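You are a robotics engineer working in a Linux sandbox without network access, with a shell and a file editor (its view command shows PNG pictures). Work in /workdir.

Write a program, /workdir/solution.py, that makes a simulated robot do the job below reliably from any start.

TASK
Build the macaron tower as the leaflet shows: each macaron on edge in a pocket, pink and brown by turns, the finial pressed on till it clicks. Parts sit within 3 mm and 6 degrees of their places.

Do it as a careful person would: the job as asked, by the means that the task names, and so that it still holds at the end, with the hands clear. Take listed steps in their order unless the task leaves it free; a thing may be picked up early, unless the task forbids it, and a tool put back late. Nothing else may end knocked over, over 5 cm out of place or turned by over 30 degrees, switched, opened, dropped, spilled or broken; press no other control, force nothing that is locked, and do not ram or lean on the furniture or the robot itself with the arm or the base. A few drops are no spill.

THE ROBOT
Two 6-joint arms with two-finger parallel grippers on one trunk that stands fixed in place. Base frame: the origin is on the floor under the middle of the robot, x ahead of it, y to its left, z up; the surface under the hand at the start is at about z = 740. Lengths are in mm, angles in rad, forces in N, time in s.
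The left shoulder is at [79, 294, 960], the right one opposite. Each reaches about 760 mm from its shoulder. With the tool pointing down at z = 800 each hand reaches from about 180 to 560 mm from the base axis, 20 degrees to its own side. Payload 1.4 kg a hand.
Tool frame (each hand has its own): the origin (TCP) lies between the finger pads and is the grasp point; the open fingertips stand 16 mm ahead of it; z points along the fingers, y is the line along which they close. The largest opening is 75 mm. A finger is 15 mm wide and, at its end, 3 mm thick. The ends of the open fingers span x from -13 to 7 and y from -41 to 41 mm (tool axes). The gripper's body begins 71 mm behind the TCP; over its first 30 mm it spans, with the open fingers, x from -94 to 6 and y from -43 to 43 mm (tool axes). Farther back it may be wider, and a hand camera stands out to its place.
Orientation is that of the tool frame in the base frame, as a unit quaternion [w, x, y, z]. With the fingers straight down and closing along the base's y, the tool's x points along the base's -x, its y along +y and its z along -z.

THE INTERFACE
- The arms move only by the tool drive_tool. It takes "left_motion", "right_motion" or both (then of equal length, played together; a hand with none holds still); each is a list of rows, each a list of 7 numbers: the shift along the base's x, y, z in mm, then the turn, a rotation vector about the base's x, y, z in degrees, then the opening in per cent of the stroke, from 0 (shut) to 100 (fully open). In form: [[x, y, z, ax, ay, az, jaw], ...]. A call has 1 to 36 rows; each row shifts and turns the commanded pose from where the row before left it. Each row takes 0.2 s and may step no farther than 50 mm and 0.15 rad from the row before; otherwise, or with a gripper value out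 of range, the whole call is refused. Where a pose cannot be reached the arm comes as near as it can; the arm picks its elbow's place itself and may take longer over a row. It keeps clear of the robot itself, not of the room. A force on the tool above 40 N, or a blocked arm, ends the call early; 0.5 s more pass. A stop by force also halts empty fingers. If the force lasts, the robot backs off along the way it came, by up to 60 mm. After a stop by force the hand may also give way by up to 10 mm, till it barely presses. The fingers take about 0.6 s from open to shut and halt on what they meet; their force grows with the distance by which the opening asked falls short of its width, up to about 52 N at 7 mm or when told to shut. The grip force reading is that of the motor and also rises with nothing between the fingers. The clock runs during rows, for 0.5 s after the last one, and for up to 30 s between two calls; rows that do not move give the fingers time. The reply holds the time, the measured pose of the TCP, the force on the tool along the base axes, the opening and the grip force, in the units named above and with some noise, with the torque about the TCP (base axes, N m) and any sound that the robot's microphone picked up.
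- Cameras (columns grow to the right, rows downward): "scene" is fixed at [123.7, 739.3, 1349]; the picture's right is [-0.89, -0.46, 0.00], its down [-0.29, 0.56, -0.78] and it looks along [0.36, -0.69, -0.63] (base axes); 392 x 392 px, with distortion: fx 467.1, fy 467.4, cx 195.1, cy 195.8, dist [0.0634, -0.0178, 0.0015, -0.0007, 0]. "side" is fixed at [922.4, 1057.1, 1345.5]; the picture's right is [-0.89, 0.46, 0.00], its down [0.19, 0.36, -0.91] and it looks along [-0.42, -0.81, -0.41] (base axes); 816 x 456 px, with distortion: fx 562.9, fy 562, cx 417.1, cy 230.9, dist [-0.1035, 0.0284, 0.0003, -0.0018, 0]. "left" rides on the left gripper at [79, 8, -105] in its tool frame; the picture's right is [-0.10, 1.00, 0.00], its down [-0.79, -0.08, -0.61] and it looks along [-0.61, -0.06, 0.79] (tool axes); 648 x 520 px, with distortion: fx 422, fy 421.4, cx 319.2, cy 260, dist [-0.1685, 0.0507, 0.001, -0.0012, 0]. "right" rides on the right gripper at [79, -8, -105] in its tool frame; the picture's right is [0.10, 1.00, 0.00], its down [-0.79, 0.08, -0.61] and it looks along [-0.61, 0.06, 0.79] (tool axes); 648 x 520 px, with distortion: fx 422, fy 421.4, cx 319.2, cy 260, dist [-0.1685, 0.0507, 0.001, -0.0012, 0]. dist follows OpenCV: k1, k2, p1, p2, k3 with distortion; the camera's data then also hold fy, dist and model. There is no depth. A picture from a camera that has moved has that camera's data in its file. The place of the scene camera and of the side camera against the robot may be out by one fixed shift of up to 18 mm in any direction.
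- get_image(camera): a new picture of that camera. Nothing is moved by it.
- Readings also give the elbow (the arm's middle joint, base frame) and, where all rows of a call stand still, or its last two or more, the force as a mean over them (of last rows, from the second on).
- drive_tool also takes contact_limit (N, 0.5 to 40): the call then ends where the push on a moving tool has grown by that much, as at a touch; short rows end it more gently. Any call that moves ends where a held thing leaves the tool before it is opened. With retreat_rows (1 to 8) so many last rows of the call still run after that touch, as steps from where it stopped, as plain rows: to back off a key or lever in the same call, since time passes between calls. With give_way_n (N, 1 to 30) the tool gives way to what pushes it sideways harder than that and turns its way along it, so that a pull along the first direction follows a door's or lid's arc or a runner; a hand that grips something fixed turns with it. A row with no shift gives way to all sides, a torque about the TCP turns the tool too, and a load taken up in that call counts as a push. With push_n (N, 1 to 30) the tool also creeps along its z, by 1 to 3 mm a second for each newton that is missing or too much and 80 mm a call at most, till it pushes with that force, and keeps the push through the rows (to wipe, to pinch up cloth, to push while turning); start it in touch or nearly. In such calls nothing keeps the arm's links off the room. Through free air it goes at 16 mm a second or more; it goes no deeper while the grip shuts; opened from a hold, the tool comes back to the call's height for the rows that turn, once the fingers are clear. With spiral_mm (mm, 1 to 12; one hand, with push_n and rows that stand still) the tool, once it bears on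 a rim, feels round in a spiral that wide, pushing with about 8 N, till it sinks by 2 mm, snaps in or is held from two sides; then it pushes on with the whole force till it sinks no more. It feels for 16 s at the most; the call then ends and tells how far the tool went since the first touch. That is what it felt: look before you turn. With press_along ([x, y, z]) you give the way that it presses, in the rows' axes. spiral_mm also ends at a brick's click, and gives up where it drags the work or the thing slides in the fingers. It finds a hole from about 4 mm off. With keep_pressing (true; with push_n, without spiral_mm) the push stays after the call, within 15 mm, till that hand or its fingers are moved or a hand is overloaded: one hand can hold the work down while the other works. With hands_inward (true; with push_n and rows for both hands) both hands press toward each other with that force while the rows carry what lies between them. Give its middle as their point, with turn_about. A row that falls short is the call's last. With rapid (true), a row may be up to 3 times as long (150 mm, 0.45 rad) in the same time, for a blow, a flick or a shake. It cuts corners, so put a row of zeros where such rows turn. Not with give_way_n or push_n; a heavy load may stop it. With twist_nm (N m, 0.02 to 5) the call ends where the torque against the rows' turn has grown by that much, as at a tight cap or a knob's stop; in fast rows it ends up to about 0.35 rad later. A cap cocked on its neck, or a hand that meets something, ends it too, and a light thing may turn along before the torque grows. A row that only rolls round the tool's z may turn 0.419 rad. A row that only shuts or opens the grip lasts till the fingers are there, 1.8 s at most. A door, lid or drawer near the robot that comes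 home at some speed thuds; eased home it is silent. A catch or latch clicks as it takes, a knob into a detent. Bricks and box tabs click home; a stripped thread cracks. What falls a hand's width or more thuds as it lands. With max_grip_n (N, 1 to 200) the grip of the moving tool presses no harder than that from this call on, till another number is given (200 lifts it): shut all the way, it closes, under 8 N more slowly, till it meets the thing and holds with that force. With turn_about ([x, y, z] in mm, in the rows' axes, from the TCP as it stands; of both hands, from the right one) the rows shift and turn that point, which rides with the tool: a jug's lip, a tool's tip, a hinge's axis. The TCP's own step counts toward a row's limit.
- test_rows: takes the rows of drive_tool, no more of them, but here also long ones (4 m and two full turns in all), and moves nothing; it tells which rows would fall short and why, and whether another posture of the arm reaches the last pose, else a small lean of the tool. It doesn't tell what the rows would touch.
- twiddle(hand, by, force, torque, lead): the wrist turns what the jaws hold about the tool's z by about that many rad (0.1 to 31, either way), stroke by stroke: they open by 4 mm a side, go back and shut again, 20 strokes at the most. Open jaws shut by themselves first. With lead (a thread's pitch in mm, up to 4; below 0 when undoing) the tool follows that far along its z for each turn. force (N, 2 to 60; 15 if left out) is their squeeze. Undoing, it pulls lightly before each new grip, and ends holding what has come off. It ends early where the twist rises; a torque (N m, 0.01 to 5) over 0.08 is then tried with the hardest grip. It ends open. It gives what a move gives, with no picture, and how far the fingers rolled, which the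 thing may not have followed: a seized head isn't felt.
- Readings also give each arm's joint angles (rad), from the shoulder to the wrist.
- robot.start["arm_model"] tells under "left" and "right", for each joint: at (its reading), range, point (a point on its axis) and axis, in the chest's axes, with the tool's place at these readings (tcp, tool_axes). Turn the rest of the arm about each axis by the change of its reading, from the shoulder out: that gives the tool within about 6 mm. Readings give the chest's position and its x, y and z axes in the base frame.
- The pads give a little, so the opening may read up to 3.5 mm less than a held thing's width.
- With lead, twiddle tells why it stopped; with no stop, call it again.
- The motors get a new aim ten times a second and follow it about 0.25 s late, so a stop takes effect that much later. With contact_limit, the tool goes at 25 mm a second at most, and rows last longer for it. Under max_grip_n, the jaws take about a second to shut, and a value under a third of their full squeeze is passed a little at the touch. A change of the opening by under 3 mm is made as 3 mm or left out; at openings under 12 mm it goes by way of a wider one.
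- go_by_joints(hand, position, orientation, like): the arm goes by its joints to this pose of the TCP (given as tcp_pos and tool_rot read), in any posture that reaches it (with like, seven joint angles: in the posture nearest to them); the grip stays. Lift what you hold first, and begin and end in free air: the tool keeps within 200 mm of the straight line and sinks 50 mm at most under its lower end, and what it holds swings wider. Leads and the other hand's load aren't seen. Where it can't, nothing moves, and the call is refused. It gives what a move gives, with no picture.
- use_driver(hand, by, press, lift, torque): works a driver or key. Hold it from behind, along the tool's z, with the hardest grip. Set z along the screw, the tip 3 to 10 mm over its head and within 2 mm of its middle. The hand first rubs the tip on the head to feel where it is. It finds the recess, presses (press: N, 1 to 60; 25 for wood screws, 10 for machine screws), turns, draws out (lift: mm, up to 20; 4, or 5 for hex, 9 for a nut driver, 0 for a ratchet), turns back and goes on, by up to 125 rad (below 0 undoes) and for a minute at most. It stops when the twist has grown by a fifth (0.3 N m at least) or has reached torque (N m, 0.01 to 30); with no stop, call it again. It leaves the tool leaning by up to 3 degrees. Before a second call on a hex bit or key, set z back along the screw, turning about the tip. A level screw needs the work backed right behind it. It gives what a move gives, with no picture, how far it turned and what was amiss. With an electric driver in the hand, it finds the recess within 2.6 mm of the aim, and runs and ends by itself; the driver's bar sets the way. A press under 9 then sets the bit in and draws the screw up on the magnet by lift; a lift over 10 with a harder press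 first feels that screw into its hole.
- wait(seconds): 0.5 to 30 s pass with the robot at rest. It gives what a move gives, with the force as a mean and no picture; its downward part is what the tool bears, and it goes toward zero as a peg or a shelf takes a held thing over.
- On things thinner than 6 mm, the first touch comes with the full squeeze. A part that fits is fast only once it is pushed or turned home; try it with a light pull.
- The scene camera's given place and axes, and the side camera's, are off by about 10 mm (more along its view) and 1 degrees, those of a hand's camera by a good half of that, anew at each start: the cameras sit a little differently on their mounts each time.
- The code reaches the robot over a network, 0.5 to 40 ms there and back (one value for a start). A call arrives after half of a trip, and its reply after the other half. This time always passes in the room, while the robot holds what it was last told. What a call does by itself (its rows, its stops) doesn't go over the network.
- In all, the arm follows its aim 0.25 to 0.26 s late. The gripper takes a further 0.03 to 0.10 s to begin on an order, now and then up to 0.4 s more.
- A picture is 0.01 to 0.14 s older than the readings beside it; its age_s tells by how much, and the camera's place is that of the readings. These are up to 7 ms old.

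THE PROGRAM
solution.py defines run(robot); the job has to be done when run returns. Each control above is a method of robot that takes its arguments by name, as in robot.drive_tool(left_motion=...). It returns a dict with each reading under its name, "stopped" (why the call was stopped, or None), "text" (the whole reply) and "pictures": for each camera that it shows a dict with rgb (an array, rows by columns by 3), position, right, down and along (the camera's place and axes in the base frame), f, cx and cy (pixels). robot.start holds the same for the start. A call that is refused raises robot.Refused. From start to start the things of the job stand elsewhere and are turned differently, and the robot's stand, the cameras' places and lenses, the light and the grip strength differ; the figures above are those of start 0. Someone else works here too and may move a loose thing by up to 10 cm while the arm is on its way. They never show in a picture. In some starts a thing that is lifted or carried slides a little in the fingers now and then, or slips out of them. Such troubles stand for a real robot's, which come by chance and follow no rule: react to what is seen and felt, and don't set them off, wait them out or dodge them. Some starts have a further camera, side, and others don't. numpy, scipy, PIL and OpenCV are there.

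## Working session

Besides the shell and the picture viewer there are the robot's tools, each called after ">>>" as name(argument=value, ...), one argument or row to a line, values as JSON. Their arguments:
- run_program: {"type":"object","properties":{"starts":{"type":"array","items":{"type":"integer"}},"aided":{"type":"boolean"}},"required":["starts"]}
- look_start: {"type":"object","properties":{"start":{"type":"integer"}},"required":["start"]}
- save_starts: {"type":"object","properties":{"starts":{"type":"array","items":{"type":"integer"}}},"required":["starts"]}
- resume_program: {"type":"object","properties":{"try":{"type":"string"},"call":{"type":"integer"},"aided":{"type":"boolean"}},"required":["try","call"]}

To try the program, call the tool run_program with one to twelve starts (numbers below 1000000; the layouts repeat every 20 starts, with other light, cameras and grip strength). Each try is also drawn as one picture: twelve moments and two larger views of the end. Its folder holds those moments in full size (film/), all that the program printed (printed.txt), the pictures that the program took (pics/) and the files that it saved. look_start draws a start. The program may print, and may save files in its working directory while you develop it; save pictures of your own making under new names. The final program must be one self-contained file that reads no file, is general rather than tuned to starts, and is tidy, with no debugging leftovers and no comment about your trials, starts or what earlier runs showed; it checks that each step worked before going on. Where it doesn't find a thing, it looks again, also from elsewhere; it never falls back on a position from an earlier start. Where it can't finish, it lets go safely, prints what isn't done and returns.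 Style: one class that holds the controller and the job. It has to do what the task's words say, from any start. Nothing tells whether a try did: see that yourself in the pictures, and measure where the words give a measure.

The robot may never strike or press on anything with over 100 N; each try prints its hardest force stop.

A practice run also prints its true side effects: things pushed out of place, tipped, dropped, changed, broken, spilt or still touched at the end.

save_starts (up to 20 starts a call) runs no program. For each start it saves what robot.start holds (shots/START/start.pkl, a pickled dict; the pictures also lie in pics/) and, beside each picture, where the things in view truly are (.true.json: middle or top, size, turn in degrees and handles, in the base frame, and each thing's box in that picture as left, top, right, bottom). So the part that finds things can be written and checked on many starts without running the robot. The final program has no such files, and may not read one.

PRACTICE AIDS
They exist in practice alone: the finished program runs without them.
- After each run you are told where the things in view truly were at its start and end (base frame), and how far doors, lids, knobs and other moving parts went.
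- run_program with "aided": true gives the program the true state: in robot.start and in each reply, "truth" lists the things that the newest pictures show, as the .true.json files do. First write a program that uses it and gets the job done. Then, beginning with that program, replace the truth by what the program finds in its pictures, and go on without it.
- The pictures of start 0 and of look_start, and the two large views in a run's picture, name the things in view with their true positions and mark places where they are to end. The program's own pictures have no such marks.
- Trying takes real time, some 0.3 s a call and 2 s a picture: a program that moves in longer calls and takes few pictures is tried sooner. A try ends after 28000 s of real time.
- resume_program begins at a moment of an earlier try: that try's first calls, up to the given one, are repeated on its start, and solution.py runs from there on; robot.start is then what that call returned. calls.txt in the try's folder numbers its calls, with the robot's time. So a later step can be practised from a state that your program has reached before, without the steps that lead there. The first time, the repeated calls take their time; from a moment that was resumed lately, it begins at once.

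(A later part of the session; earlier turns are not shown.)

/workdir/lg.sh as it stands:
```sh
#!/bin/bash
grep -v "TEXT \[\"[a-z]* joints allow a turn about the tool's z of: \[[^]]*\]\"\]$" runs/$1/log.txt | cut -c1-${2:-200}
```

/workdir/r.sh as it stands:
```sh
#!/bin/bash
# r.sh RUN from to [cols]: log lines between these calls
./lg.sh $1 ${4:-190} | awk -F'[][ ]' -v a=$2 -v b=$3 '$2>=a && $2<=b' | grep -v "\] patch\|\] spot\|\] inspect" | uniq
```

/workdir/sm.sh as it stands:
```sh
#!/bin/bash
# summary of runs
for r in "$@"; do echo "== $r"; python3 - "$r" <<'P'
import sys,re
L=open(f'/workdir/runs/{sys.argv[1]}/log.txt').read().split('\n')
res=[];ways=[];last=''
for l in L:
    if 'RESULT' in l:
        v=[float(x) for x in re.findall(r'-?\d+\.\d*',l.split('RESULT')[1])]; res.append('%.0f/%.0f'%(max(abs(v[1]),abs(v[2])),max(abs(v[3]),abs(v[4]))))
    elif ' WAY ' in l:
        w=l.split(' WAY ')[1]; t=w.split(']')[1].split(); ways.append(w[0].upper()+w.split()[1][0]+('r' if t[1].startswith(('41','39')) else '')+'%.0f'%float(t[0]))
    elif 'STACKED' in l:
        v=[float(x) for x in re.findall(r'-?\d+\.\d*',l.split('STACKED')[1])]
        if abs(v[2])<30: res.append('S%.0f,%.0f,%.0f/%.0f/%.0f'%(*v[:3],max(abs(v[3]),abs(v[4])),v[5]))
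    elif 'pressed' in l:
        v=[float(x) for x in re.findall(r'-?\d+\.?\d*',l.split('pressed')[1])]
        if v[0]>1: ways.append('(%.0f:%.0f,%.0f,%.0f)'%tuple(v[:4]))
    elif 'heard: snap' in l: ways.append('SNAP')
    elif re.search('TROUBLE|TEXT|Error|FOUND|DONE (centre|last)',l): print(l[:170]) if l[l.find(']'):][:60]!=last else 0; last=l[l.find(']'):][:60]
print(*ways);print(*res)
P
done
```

>>> run_program(
  starts=[60,61,62,63,64,65,66,67,68,69,70,71],
)

```text
start 60: the program ran to its end; ended at 1020 s after 557 calls; force stops 0; side effects: none; picture: runs/034_start60/film.png
truly, at the start (base frame, mm): large tier middle [477.0, 40.0, 785.0], turned -105.0 degrees; pink macaron middle [314.0, 231.0, 765.0], turned -102.0 degrees; brown macaron middle [369.0, 219.0, 765.0], turned -102.0 degrees; pink macaron middle [328.0, 295.0, 765.0], turned -102.0 degrees; brown macaron middle [383.0, 283.0, 765.0], turned -102.0 degrees; pink macaron middle [342.0, 360.0, 765.0], turned -102.0 degrees; brown macaron middle [397.0, 348.0, 765.0], turned -102.0 degrees; pink macaron middle [356.0, 424.0, 765.0], turned -102.0 degrees; brown macaron middle [410.0, 413.0, 765.0], turned -102.0 degrees; medium tier middle [599.0, 363.0, 774.0], turned 167.0 degrees; green macaron middle [356.0, -264.0, 765.0], turned -91.0 degrees; green macaron middle [358.0, -198.0, 765.0], turned -91.0 degrees; green macaron middle [360.0, -132.0, 765.0], turned -91.0 degrees; green macaron middle [300.0, -263.0, 765.0], turned -91.0 degrees; green macaron middle [302.0, -197.0, 765.0], turned -91.0 degrees; green macaron middle [304.0, -131.0, 765.0], turned -91.0 degrees
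truly, at the end (base frame, mm): large tier middle [382.0, 33.0, 785.0], turned -122.0 degrees; pink macaron middle [456.0, 49.0, 787.0], turned -77.0 degrees; brown macaron middle [447.0, -8.0, 787.0], turned 59.0 degrees; pink macaron middle [400.0, -41.0, 787.0], turned -167.0 degrees; brown macaron middle [342.0, -32.0, 787.0], turned 148.0 degrees; pink macaron middle [307.0, 17.0, 787.0], turned -76.0 degrees; brown macaron middle [319.0, 74.0, 787.0], turned 58.0 degrees; pink macaron middle [364.0, 106.0, 787.0], turned -167.0 degrees; brown macaron middle [422.0, 96.0, 787.0], turned -32.0 degrees; medium tier middle [382.0, 33.0, 852.0], turned 165.0 degrees; green macaron middle [326.0, 19.0, 843.0], turned -75.0 degrees; green macaron middle [342.0, 71.0, 843.0], turned -135.0 degrees; green macaron middle [366.0, -20.0, 843.0], turned 165.0 degrees; green macaron middle [420.0, -8.0, 843.0], turned -135.0 degrees; green macaron middle [396.0, 86.0, 843.0], turned -16.0 degrees; green macaron middle [436.0, 50.0, 843.0], turned -75.0 degrees
BUILT

start 61: the program ran to its end; ended at 962 s after 539 calls; force stops 0; side effects: none; picture: runs/034_start61/film.png
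truly, at the start (base frame, mm): large tier middle [448.0, -108.0, 785.0], turned 87.0 degrees; pink macaron middle [366.0, 91.0, 765.0], turned -91.0 degrees; brown macaron middle [422.0, 90.0, 765.0], turned -91.0 degrees; pink macaron middle [366.0, 157.0, 765.0], turned -91.0 degrees; brown macaron middle [422.0, 156.0, 765.0], turned -91.0 degrees; pink macaron middle [367.0, 223.0, 765.0], turned -91.0 degrees; brown macaron middle [423.0, 222.0, 765.0], turned -91.0 degrees; pink macaron middle [367.0, 289.0, 765.0], turned -91.0 degrees; brown macaron middle [423.0, 288.0, 765.0], turned -91.0 degrees; medium tier middle [557.0, 109.0, 774.0], turned 170.0 degrees; green macaron middle [421.0, -442.0, 765.0], turned -84.0 degrees; green macaron middle [414.0, -377.0, 765.0], turned -84.0 degrees; green macaron middle [407.0, -311.0, 765.0], turned -84.0 degrees; green macaron middle [365.0, -448.0, 765.0], turned -84.0 degrees; green macaron middle [358.0, -383.0, 765.0], turned -84.0 degrees; green macaron middle [351.0, -317.0, 765.0], turned -84.0 degrees
truly, at the end (base frame, mm): large tier middle [414.0, -81.0, 785.0], turned 95.0 degrees; pink macaron middle [491.0, -76.0, 787.0], turned 94.0 degrees; brown macaron middle [474.0, -130.0, 787.0], turned -130.0 degrees; pink macaron middle [420.0, -157.0, 787.0], turned -176.0 degrees; brown macaron middle [462.0, -22.0, 787.0], turned -40.0 degrees; pink macaron middle [339.0, -88.0, 787.0], turned -86.0 degrees; brown macaron middle [356.0, -30.0, 787.0], turned -130.0 degrees; pink macaron middle [410.0, -5.0, 787.0], turned -175.0 degrees; brown macaron middle [367.0, -140.0, 787.0], turned 140.0 degrees; medium tier middle [415.0, -81.0, 852.0], turned -85.0 degrees; green macaron middle [391.0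, -132.0, 843.0], turned -25.0 degrees; green macaron middle [448.0, -127.0, 843.0], turned 36.0 degrees; green macaron middle [384.0, -33.0, 843.0], turned 35.0 degrees; green macaron middle [470.0, -74.0, 843.0], turned -86.0 degrees; green macaron middle [359.0, -86.0, 843.0], turned 95.0 degrees; green macaron middle [440.0, -31.0, 843.0], turned -25.0 degrees
BUILT

start 62: the program ran to its end; ended at 1534 s after 703 calls; force stops 0; side effects: none; picture: runs/034_start62/film.png
truly, at the start (base frame, mm): large tier middle [547.0, 40.0, 785.0], turned -98.0 degrees; pink macaron middle [362.0, 237.0, 765.0], turned -90.0 degrees; brown macaron middle [418.0, 236.0, 765.0], turned -90.0 degrees; pink macaron middle [363.0, 303.0, 765.0], turned -90.0 degrees; brown macaron middle [419.0, 302.0, 765.0], turned -90.0 degrees; pink macaron middle [363.0, 369.0, 765.0], turned -90.0 degrees; brown macaron middle [419.0, 368.0, 765.0], turned -90.0 degrees; pink macaron middle [364.0, 435.0, 765.0], turned -90.0 degrees; brown macaron middle [420.0, 434.0, 765.0], turned -90.0 degrees; medium tier middle [614.0, 313.0, 774.0], turned 69.0 degrees; green macaron middle [453.0, -275.0, 765.0], turned -84.0 degrees; green macaron middle [446.0, -209.0, 765.0], turned -84.0 degrees; green macaron middle [439.0, -144.0, 765.0], turned -84.0 degrees; green macaron middle [398.0, -281.0, 765.0], turned -84.0 degrees; green macaron middle [390.0, -215.0, 765.0], turned -84.0 degrees; green macaron middle [383.0, -150.0, 765.0], turned -84.0 degrees
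truly, at the end (base frame, mm): large tier middle [433.0, 25.0, 785.0], turned -95.0 degrees; pink macaron middle [489.0, 75.0, 787.0], turned -49.0 degrees; brown macaron middle [508.0, 21.0, 787.0], turned 85.0 degrees; pink macaron middle [481.0, -32.0, 787.0], turned -140.0 degrees; brown macaron middle [356.0, 32.0, 787.0], turned 85.0 degrees; pink macaron middle [376.0, -25.0, 787.0], turned 130.0 degrees; brown macaron middle [425.0, -50.0, 787.0], turned 175.0 degrees; pink macaron middle [384.0, 84.0, 787.0], turned -140.0 degrees; brown macaron middle [439.0, 101.0, 787.0], turned 175.0 degrees; medium tier middle [433.0, 25.0, 852.0], turned 11.0 degrees; green macaron middle [379.0, 42.0, 843.0], turned 71.0 degrees; green macaron middle [485.0, 6.0, 843.0], turned -109.0 degrees; green macaron middle [424.0, 81.0, 843.0], turned -170.0 degrees; green macaron middle [391.0, -11.0, 843.0], turned 131.0 degrees; green macaron middle [445.0, -29.0, 843.0], turned -169.0 degrees; green macaron middle [475.0, 61.0, 843.0], turned -50.0 degrees
EXC

start 63: the program ran to its end; ended at 1408 s after 695 calls; force stops 0; side effects: none; picture: runs/034_start63/film.png
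truly, at the start (base frame, mm): large tier middle [452.0, 101.0, 785.0], turned -75.0 degrees; pink macaron middle [348.0, 285.0, 765.0], turned -91.0 degrees; brown macaron middle [404.0, 284.0, 765.0], turned -91.0 degrees; pink macaron middle [348.0, 351.0, 765.0], turned -91.0 degrees; brown macaron middle [404.0, 350.0, 765.0], turned -91.0 degrees; pink macaron middle [349.0, 417.0, 765.0], turned -91.0 degrees; brown macaron middle [405.0, 416.0, 765.0], turned -91.0 degrees; pink macaron middle [350.0, 483.0, 765.0], turned -91.0 degrees; brown macaron middle [406.0, 482.0, 765.0], turned -91.0 degrees; medium tier middle [543.0, 345.0, 774.0], turned -95.0 degrees; green macaron middle [418.0, -205.0, 765.0], turned -89.0 degrees; green macaron middle [417.0, -139.0, 765.0], turned -89.0 degrees; green macaron middle [415.0, -73.0, 765.0], turned -89.0 degrees; green macaron middle [362.0, -207.0, 765.0], turned -89.0 degrees; green macaron middle [361.0, -141.0, 765.0], turned -89.0 degrees; green macaron middle [359.0, -75.0, 765.0], turned -89.0 degrees
truly, at the end (base frame, mm): large tier middle [437.0, 93.0, 785.0], turned -79.0 degrees; pink macaron middle [363.0, 78.0, 787.0], turned 101.0 degrees; brown macaron middle [479.0, 155.0, 787.0], turned 146.0 degrees; pink macaron middle [454.0, 18.0, 787.0], turned -169.0 degrees; brown macaron middle [397.0, 29.0, 787.0], turned 146.0 degrees; pink macaron middle [513.0, 106.0, 787.0], turned -79.0 degrees; brown macaron middle [500.0, 52.0, 787.0], turned 56.0 degrees; pink macaron middle [422.0, 168.0, 787.0], turned -169.0 degrees; brown macaron middle [375.0, 134.0, 787.0], turned -124.0 degrees; medium tier middle [437.0, 93.0, 852.0], turned 43.0 degrees; green macaron middle [419.0, 39.0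, 843.0], turned -17.0 degrees; green macaron middle [400.0, 136.0, 843.0], turned -137.0 degrees; green macaron middle [476.0, 54.0, 843.0], turned -137.0 degrees; green macaron middle [383.0, 82.0, 843.0], turned -77.0 degrees; green macaron middle [455.0, 147.0, 843.0], turned -17.0 degrees; green macaron middle [491.0, 105.0, 843.0], turned -77.0 degrees
EXC

start 64: the program ran to its end; ended at 1023 s after 547 calls; force stops 0; side effects: none; picture: runs/034_start64/film.png
truly, at the start (base frame, mm): large tier middle [574.0, -47.0, 785.0], turned 95.0 degrees; pink macaron middle [344.0, 102.0, 765.0], turned -93.0 degrees; brown macaron middle [400.0, 99.0, 765.0], turned -93.0 degrees; pink macaron middle [347.0, 168.0, 765.0], turned -93.0 degrees; brown macaron middle [403.0, 165.0, 765.0], turned -93.0 degrees; pink macaron middle [350.0, 234.0, 765.0], turned -93.0 degrees; brown macaron middle [406.0, 231.0, 765.0], turned -93.0 degrees; pink macaron middle [354.0, 300.0, 765.0], turned -93.0 degrees; brown macaron middle [410.0, 297.0, 765.0], turned -93.0 degrees; medium tier middle [613.0, 217.0, 774.0], turned 176.0 degrees; green macaron middle [424.0, -395.0, 765.0], turned -92.0 degrees; green macaron middle [426.0, -329.0, 765.0], turned -92.0 degrees; green macaron middle [428.0, -263.0, 765.0], turned -92.0 degrees; green macaron middle [368.0, -393.0, 765.0], turned -92.0 degrees; green macaron middle [370.0, -327.0, 765.0], turned -92.0 degrees; green macaron middle [372.0, -261.0, 765.0], turned -92.0 degrees
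truly, at the end (base frame, mm): large tier middle [413.0, -60.0, 785.0], turned 93.0 degrees; pink macaron middle [468.0, -112.0, 787.0], turned -132.0 degrees; brown macaron middle [488.0, -54.0, 787.0], turned 92.0 degrees; pink macaron middle [360.0, -116.0, 787.0], turned -42.0 degrees; brown macaron middle [411.0, 16.0, 787.0], turned 3.0 degrees; pink macaron middle [462.0, -3.0, 787.0], turned -42.0 degrees; brown macaron middle [419.0, -137.0, 787.0], turned 4.0 degrees; pink macaron middle [357.0, -11.0, 787.0], turned 48.0 degrees; brown macaron middle [339.0, -66.0, 787.0], turned 92.0 degrees; medium tier middle [413.0, -61.0, 852.0], turned 138.0 degrees; green macaron middle [359.0, -49.0, 843.0], turned 78.0 degrees; green macaron middle [374.0, -102.0, 843.0], turned -42.0 degrees; green macaron middle [398.0, -8.0, 843.0], turned -162.0 degrees; green macaron middle [468.0, -70.0, 843.0], turned 78.0 degrees; green macaron middle [430.0, -114.0, 843.0], turned 18.0 degrees; green macaron middle [451.0, -18.0, 843.0], turned -42.0 degrees
BUILT

start 65: the program ran to its end; ended at 1177 s after 619 calls; force stops 0; side effects: none; picture: runs/034_start65/film.png
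truly, at the start (base frame, mm): large tier middle [399.0, -82.0, 785.0], turned 0.0 degrees; pink macaron middle [246.0, 92.0, 765.0], turned -91.0 degrees; brown macaron middle [302.0, 91.0, 765.0], turned -91.0 degrees; pink macaron middle [247.0, 158.0, 765.0], turned -91.0 degrees; brown macaron middle [303.0, 157.0, 765.0], turned -91.0 degrees; pink macaron middle [247.0, 224.0, 765.0], turned -91.0 degrees; brown macaron middle [303.0, 223.0, 765.0], turned -91.0 degrees; pink macaron middle [248.0, 290.0, 765.0], turned -91.0 degrees; brown macaron middle [304.0, 289.0, 765.0], turned -91.0 degrees; medium tier middle [460.0, 201.0, 774.0], turned 6.0 degrees; green macaron middle [340.0, -454.0, 765.0], turned -92.0 degrees; green macaron middle [342.0, -388.0, 765.0], turned -92.0 degrees; green macaron middle [345.0, -322.0, 765.0], turned -92.0 degrees; green macaron middle [284.0, -452.0, 765.0], turned -92.0 degrees; green macaron middle [286.0, -386.0, 765.0], turned -92.0 degrees; green macaron middle [289.0, -320.0, 765.0], turned -92.0 degrees
truly, at the end (base frame, mm): large tier middle [327.0, -68.0, 785.0], turned -2.0 degrees; pink macaron middle [404.0, -69.0, 787.0], turned -92.0 degrees; brown macaron middle [379.0, -126.0, 787.0], turned -136.0 degrees; pink macaron middle [323.0, -145.0, 787.0], turned 178.0 degrees; brown macaron middle [272.0, -122.0, 787.0], turned -46.0 degrees; pink macaron middle [328.0, 7.0, 787.0], turned -2.0 degrees; brown macaron middle [383.0, -18.0, 787.0], turned -46.0 degrees; pink macaron middle [251.0, -65.0, 787.0], turned -91.0 degrees; brown macaron middle [275.0, -13.0, 787.0], turned -137.0 degrees; medium tier middle [328.0, -68.0, 852.0], turned -122.0 degrees; green macaron middle [324.0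, -125.0, 843.0], turned -2.0 degrees; green macaron middle [377.0, -42.0, 843.0], turned 118.0 degrees; green macaron middle [330.0, -13.0, 843.0], turned -2.0 degrees; green macaron middle [376.0, -96.0, 843.0], turned 58.0 degrees; green macaron middle [278.0, -97.0, 843.0], turned -62.0 degrees; green macaron middle [280.0, -39.0, 843.0], turned 58.0 degrees
BUILT

start 66: the program ran to its end; ended at 1205 s after 661 calls; force stops 0; side effects: none; picture: runs/034_start66/film.png
truly, at the start (base frame, mm): large tier middle [566.0, -49.0, 785.0], turned -87.0 degrees; pink macaron middle [355.0, 124.0, 765.0], turned -89.0 degrees; brown macaron middle [411.0, 125.0, 765.0], turned -89.0 degrees; pink macaron middle [354.0, 190.0, 765.0], turned -89.0 degrees; brown macaron middle [410.0, 191.0, 765.0], turned -89.0 degrees; pink macaron middle [353.0, 256.0, 765.0], turned -89.0 degrees; brown macaron middle [409.0, 257.0, 765.0], turned -89.0 degrees; pink macaron middle [351.0, 322.0, 765.0], turned -89.0 degrees; brown macaron middle [407.0, 323.0, 765.0], turned -89.0 degrees; medium tier middle [565.0, 217.0, 774.0], turned 102.0 degrees; green macaron middle [448.0, -379.0, 765.0], turned -79.0 degrees; green macaron middle [435.0, -314.0, 765.0], turned -79.0 degrees; green macaron middle [423.0, -249.0, 765.0], turned -79.0 degrees; green macaron middle [393.0, -390.0, 765.0], turned -79.0 degrees; green macaron middle [380.0, -325.0, 765.0], turned -79.0 degrees; green macaron middle [368.0, -260.0, 765.0], turned -79.0 degrees
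truly, at the end (base frame, mm): large tier middle [428.0, -35.0, 785.0], turned -89.0 degrees; pink macaron middle [352.0, -39.0, 787.0], turned -89.0 degrees; brown macaron middle [372.0, 18.0, 787.0], turned -134.0 degrees; pink macaron middle [503.0, -35.0, 787.0], turned -89.0 degrees; brown macaron middle [482.0, -90.0, 787.0], turned -134.0 degrees; pink macaron middle [430.0, -112.0, 787.0], turned 1.0 degrees; brown macaron middle [373.0, -89.0, 787.0], turned -44.0 degrees; pink macaron middle [428.0, 42.0, 787.0], turned 1.0 degrees; brown macaron middle [478.0, 21.0, 787.0], turned -44.0 degrees; medium tier middle [428.0, -35.0, 852.0], turned 61.0 degrees; green macaron middle [380.0, -66.0, 843.0], turned 120.0 degrees; green macaron middle [378.0, -10.0, 843.0], turned 61.0 degrees; green macaron middle [476.0, -8.0, 843.0], turned -59.0 degrees; green macaron middle [428.0, -91.0, 843.0], turned 1.0 degrees; green macaron middle [476.0, -65.0, 843.0], turned 61.0 degrees; green macaron middle [426.0, 21.0, 843.0], turned 1.0 degrees
BUILT

start 67: the program ran to its end; ended at 1208 s after 624 calls; force stops 0; side effects: none; picture: runs/034_start67/film.png
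truly, at the start (base frame, mm): large tier middle [451.0, 8.0, 785.0], turned 87.0 degrees; pink macaron middle [326.0, 172.0, 765.0], turned -82.0 degrees; brown macaron middle [381.0, 179.0, 765.0], turned -82.0 degrees; pink macaron middle [317.0, 237.0, 765.0], turned -82.0 degrees; brown macaron middle [373.0, 245.0, 765.0], turned -82.0 degrees; pink macaron middle [308.0, 302.0, 765.0], turned -82.0 degrees; brown macaron middle [364.0, 310.0, 765.0], turned -82.0 degrees; pink macaron middle [299.0, 368.0, 765.0], turned -82.0 degrees; brown macaron middle [355.0, 375.0, 765.0], turned -82.0 degrees; medium tier middle [533.0, 308.0, 774.0], turned 85.0 degrees; green macaron middle [354.0, -282.0, 765.0], turned -87.0 degrees; green macaron middle [351.0, -216.0, 765.0], turned -87.0 degrees; green macaron middle [347.0, -150.0, 765.0], turned -87.0 degrees; green macaron middle [298.0, -284.0, 765.0], turned -87.0 degrees; green macaron middle [295.0, -219.0, 765.0], turned -87.0 degrees; green macaron middle [291.0, -153.0, 765.0], turned -87.0 degrees
truly, at the end (base frame, mm): large tier middle [374.0, 14.0, 785.0], turned 63.0 degrees; pink macaron middle [341.0, -55.0, 787.0], turned -27.0 degrees; brown macaron middle [446.0, 35.0, 787.0], turned -72.0 degrees; pink macaron middle [305.0, 48.0, 787.0], turned -117.0 degrees; brown macaron middle [302.0, -8.0, 787.0], turned -72.0 degrees; pink macaron middle [410.0, 81.0, 787.0], turned -27.0 degrees; brown macaron middle [399.0, -57.0, 787.0], turned -161.0 degrees; pink macaron middle [441.0, -22.0, 787.0], turned 63.0 degrees; brown macaron middle [351.0, 86.0, 787.0], turned -163.0 degrees; medium tier middle [374.0, 14.0, 852.0], turned 62.0 degrees; green macaron middle [323.0, 39.0,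 843.0], turned 62.0 degrees; green macaron middle [423.0, -14.0, 843.0], turned -118.0 degrees; green macaron middle [371.0, 71.0, 843.0], turned -178.0 degrees; green macaron middle [326.0, -14.0, 843.0], turned -57.0 degrees; green macaron middle [376.0, -42.0, 843.0], turned -178.0 degrees; green macaron middle [421.0, 46.0, 843.0], turned -58.0 degrees
BUILT

start 68: the program ran to its end; ended at 908 s after 526 calls; force stops 0; side effects: none; picture: runs/034_start68/film.png
truly, at the start (base frame, mm): large tier middle [475.0, 110.0, 785.0], turned -90.0 degrees; pink macaron middle [291.0, 265.0, 765.0], turned -92.0 degrees; brown macaron middle [347.0, 264.0, 765.0], turned -92.0 degrees; pink macaron middle [293.0, 331.0, 765.0], turned -92.0 degrees; brown macaron middle [349.0, 330.0, 765.0], turned -92.0 degrees; pink macaron middle [294.0, 397.0, 765.0], turned -92.0 degrees; brown macaron middle [350.0, 396.0, 765.0], turned -92.0 degrees; pink macaron middle [296.0, 463.0, 765.0], turned -92.0 degrees; brown macaron middle [352.0, 462.0, 765.0], turned -92.0 degrees; medium tier middle [552.0, 339.0, 774.0], turned -112.0 degrees; green macaron middle [383.0, -207.0, 765.0], turned -90.0 degrees; green macaron middle [383.0, -141.0, 765.0], turned -90.0 degrees; green macaron middle [384.0, -75.0, 765.0], turned -90.0 degrees; green macaron middle [327.0, -207.0, 765.0], turned -90.0 degrees; green macaron middle [327.0, -141.0, 765.0], turned -90.0 degrees; green macaron middle [328.0, -75.0, 765.0], turned -90.0 degrees
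truly, at the end (base frame, mm): large tier middle [366.0, 89.0, 785.0], turned -105.0 degrees; pink macaron middle [431.0, 128.0, 787.0], turned -60.0 degrees; brown macaron middle [345.0, 15.0, 787.0], turned -15.0 degrees; pink macaron middle [299.0, 52.0, 787.0], turned 120.0 degrees; brown macaron middle [293.0, 109.0, 787.0], turned 75.0 degrees; pink macaron middle [329.0, 155.0, 787.0], turned -150.0 degrees; brown macaron middle [387.0, 162.0, 787.0], turned 165.0 degrees; pink macaron middle [404.0, 24.0, 787.0], turned -150.0 degrees; brown macaron middle [439.0, 71.0, 787.0], turned 75.0 degrees; medium tier middle [366.0, 89.0, 852.0], turned -60.0 degrees; green macaron middle [367.0, 34.0, 843.0], turned -180.0 degrees; green macaron middle [318.0, 120.0, 843.0], turned -120.0 degrees; green macaron middle [416.0, 115.0, 843.0], turned -60.0 degrees; green macaron middle [317.0, 62.0, 843.0], turned -60.0 degrees; green macaron middle [368.0, 145.0, 843.0], turned 0.0 degrees; green macaron middle [414.0, 61.0, 843.0], turned -120.0 degrees
BUILT

start 69: the program ran to its end; ended at 1033 s after 558 calls; force stops 0; side effects: none; picture: runs/034_start69/film.png
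truly, at the start (base frame, mm): large tier middle [428.0, 13.0, 785.0], turned 89.0 degrees; pink macaron middle [381.0, 186.0, 765.0], turned -88.0 degrees; brown macaron middle [437.0, 188.0, 765.0], turned -88.0 degrees; pink macaron middle [379.0, 252.0, 765.0], turned -88.0 degrees; brown macaron middle [435.0, 254.0, 765.0], turned -88.0 degrees; pink macaron middle [377.0, 318.0, 765.0], turned -88.0 degrees; brown macaron middle [433.0, 320.0, 765.0], turned -88.0 degrees; pink macaron middle [375.0, 384.0, 765.0], turned -88.0 degrees; brown macaron middle [431.0, 386.0, 765.0], turned -88.0 degrees; medium tier middle [605.0, 289.0, 774.0], turned -102.0 degrees; green macaron middle [419.0, -313.0, 765.0], turned -84.0 degrees; green macaron middle [412.0, -247.0, 765.0], turned -84.0 degrees; green macaron middle [406.0, -182.0, 765.0], turned -84.0 degrees; green macaron middle [363.0, -319.0, 765.0], turned -84.0 degrees; green macaron middle [356.0, -253.0, 765.0], turned -84.0 degrees; green macaron middle [350.0, -187.0, 765.0], turned -84.0 degrees
truly, at the end (base frame, mm): large tier middle [415.0, -2.0, 785.0], turned 85.0 degrees; pink macaron middle [464.0, -61.0, 787.0], turned -140.0 degrees; brown macaron middle [423.0, 73.0, 787.0], turned -5.0 degrees; pink macaron middle [471.0, 48.0, 787.0], turned -50.0 degrees; brown macaron middle [407.0, -77.0, 787.0], turned -5.0 degrees; pink macaron middle [359.0, -52.0, 787.0], turned 131.0 degrees; brown macaron middle [491.0, -10.0, 787.0], turned -95.0 degrees; pink macaron middle [366.0, 57.0, 787.0], turned -139.0 degrees; brown macaron middle [341.0, 6.0, 787.0], turned 85.0 degrees; medium tier middle [415.0, -2.0, 852.0], turned -141.0 degrees; green macaron middle [449.0, -47.0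, 843.0], turned 39.0 degrees; green macaron middle [470.0, 9.0, 843.0], turned 99.0 degrees; green macaron middle [435.0, 50.0, 843.0], turned -20.0 degrees; green macaron middle [397.0, -54.0, 843.0], turned -21.0 degrees; green macaron middle [360.0, -12.0, 843.0], turned -81.0 degrees; green macaron middle [381.0, 42.0, 843.0], turned -141.0 degrees
BUILT

start 70: the program ran to its end; ended at 1050 s after 556 calls; force stops 0; side effects: none; picture: runs/034_start70/film.png
truly, at the start (base frame, mm): large tier middle [474.0, -101.0, 785.0], turned 17.0 degrees; pink macaron middle [327.0, 89.0, 765.0], turned -88.0 degrees; brown macaron middle [383.0, 91.0, 765.0], turned -88.0 degrees; pink macaron middle [324.0, 155.0, 765.0], turned -88.0 degrees; brown macaron middle [380.0, 157.0, 765.0], turned -88.0 degrees; pink macaron middle [322.0, 221.0, 765.0], turned -88.0 degrees; brown macaron middle [378.0, 223.0, 765.0], turned -88.0 degrees; pink macaron middle [319.0, 287.0, 765.0], turned -88.0 degrees; brown macaron middle [375.0, 289.0, 765.0], turned -88.0 degrees; medium tier middle [548.0, 190.0, 774.0], turned 27.0 degrees; green macaron middle [353.0, -440.0, 765.0], turned -100.0 degrees; green macaron middle [365.0, -375.0, 765.0], turned -100.0 degrees; green macaron middle [377.0, -310.0, 765.0], turned -100.0 degrees; green macaron middle [298.0, -430.0, 765.0], turned -100.0 degrees; green macaron middle [310.0, -365.0, 765.0], turned -100.0 degrees; green macaron middle [322.0, -300.0, 765.0], turned -100.0 degrees
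truly, at the end (base frame, mm): large tier middle [376.0, -77.0, 785.0], turned 26.0 degrees; pink macaron middle [444.0, -42.0, 787.0], turned 115.0 degrees; brown macaron middle [449.0, -101.0, 787.0], turned -110.0 degrees; pink macaron middle [408.0, -145.0, 787.0], turned -155.0 degrees; brown macaron middle [349.0, -148.0, 787.0], turned -20.0 degrees; pink macaron middle [306.0, -108.0, 787.0], turned -66.0 degrees; brown macaron middle [303.0, -52.0, 787.0], turned -109.0 degrees; pink macaron middle [342.0, -10.0, 787.0], turned 26.0 degrees; brown macaron middle [401.0, -5.0, 787.0], turned -19.0 degrees; medium tier middle [376.0, -77.0, 852.0], turned -4.0 degrees; green macaron middle [330.0, -46.0, 843.0], turned -124.0 degrees; green macaron middle [372.0, -134.0, 843.0], turned -4.0 degrees; green macaron middle [325.0, -102.0, 843.0], turned -64.0 degrees; green macaron middle [379.0, -21.0, 843.0], turned -4.0 degrees; green macaron middle [422.0, -109.0, 843.0], turned 56.0 degrees; green macaron middle [425.0, -51.0, 843.0], turned 115.0 degrees
BUILT

start 71: the program ran to its end; ended at 1008 s after 548 calls; force stops 0; side effects: none; picture: runs/034_start71/film.png
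truly, at the start (base frame, mm): large tier middle [352.0, 9.0, 785.0], turned -98.0 degrees; pink macaron middle [205.0, 182.0, 765.0], turned -95.0 degrees; brown macaron middle [260.0, 178.0, 765.0], turned -95.0 degrees; pink macaron middle [210.0, 248.0, 765.0], turned -95.0 degrees; brown macaron middle [266.0, 243.0, 765.0], turned -95.0 degrees; pink macaron middle [215.0, 314.0, 765.0], turned -95.0 degrees; brown macaron middle [271.0, 309.0, 765.0], turned -95.0 degrees; pink macaron middle [221.0, 380.0, 765.0], turned -95.0 degrees; brown macaron middle [277.0, 375.0, 765.0], turned -95.0 degrees; medium tier middle [449.0, 291.0, 774.0], turned -155.0 degrees; green macaron middle [284.0, -311.0, 765.0], turned -82.0 degrees; green macaron middle [275.0, -245.0, 765.0], turned -82.0 degrees; green macaron middle [266.0, -180.0, 765.0], turned -82.0 degrees; green macaron middle [228.0, -318.0, 765.0], turned -82.0 degrees; green macaron middle [219.0, -253.0, 765.0], turned -82.0 degrees; green macaron middle [211.0, -187.0, 765.0], turned -82.0 degrees
truly, at the end (base frame, mm): large tier middle [330.0, -5.0, 785.0], turned -100.0 degrees; brown macaron middle [255.0, 7.0, 787.0], turned -99.0 degrees; pink macaron middle [285.0, 57.0, 787.0], turned -145.0 degrees; brown macaron middle [403.0, -19.0, 787.0], turned -100.0 degrees; pink macaron middle [391.0, 38.0, 787.0], turned -54.0 degrees; brown macaron middle [319.0, -80.0, 787.0], turned 170.0 degrees; pink macaron middle [374.0, -67.0, 787.0], turned -145.0 degrees; brown macaron middle [342.0, 71.0, 787.0], turned 170.0 degrees; medium tier middle [329.0, -5.0, 852.0], turned 126.0 degrees; green macaron middle [379.0, -30.0, 843.0], turned 66.0 degrees; green macaron middle [374.0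, 27.0, 843.0], turned 126.0 degrees; green macaron middle [277.0, 18.0, 843.0], turned -114.0 degrees; green macaron middle [324.0, 50.0, 843.0], turned 6.0 degrees; small tier middle [330.0, -5.0, 908.0], turned -174.0 degrees; yellow macaron middle [365.0, -19.0, 899.0], turned 66.0 degrees; yellow macaron middle [299.0, -30.0, 899.0], turned 126.0 degrees
BUILT
```

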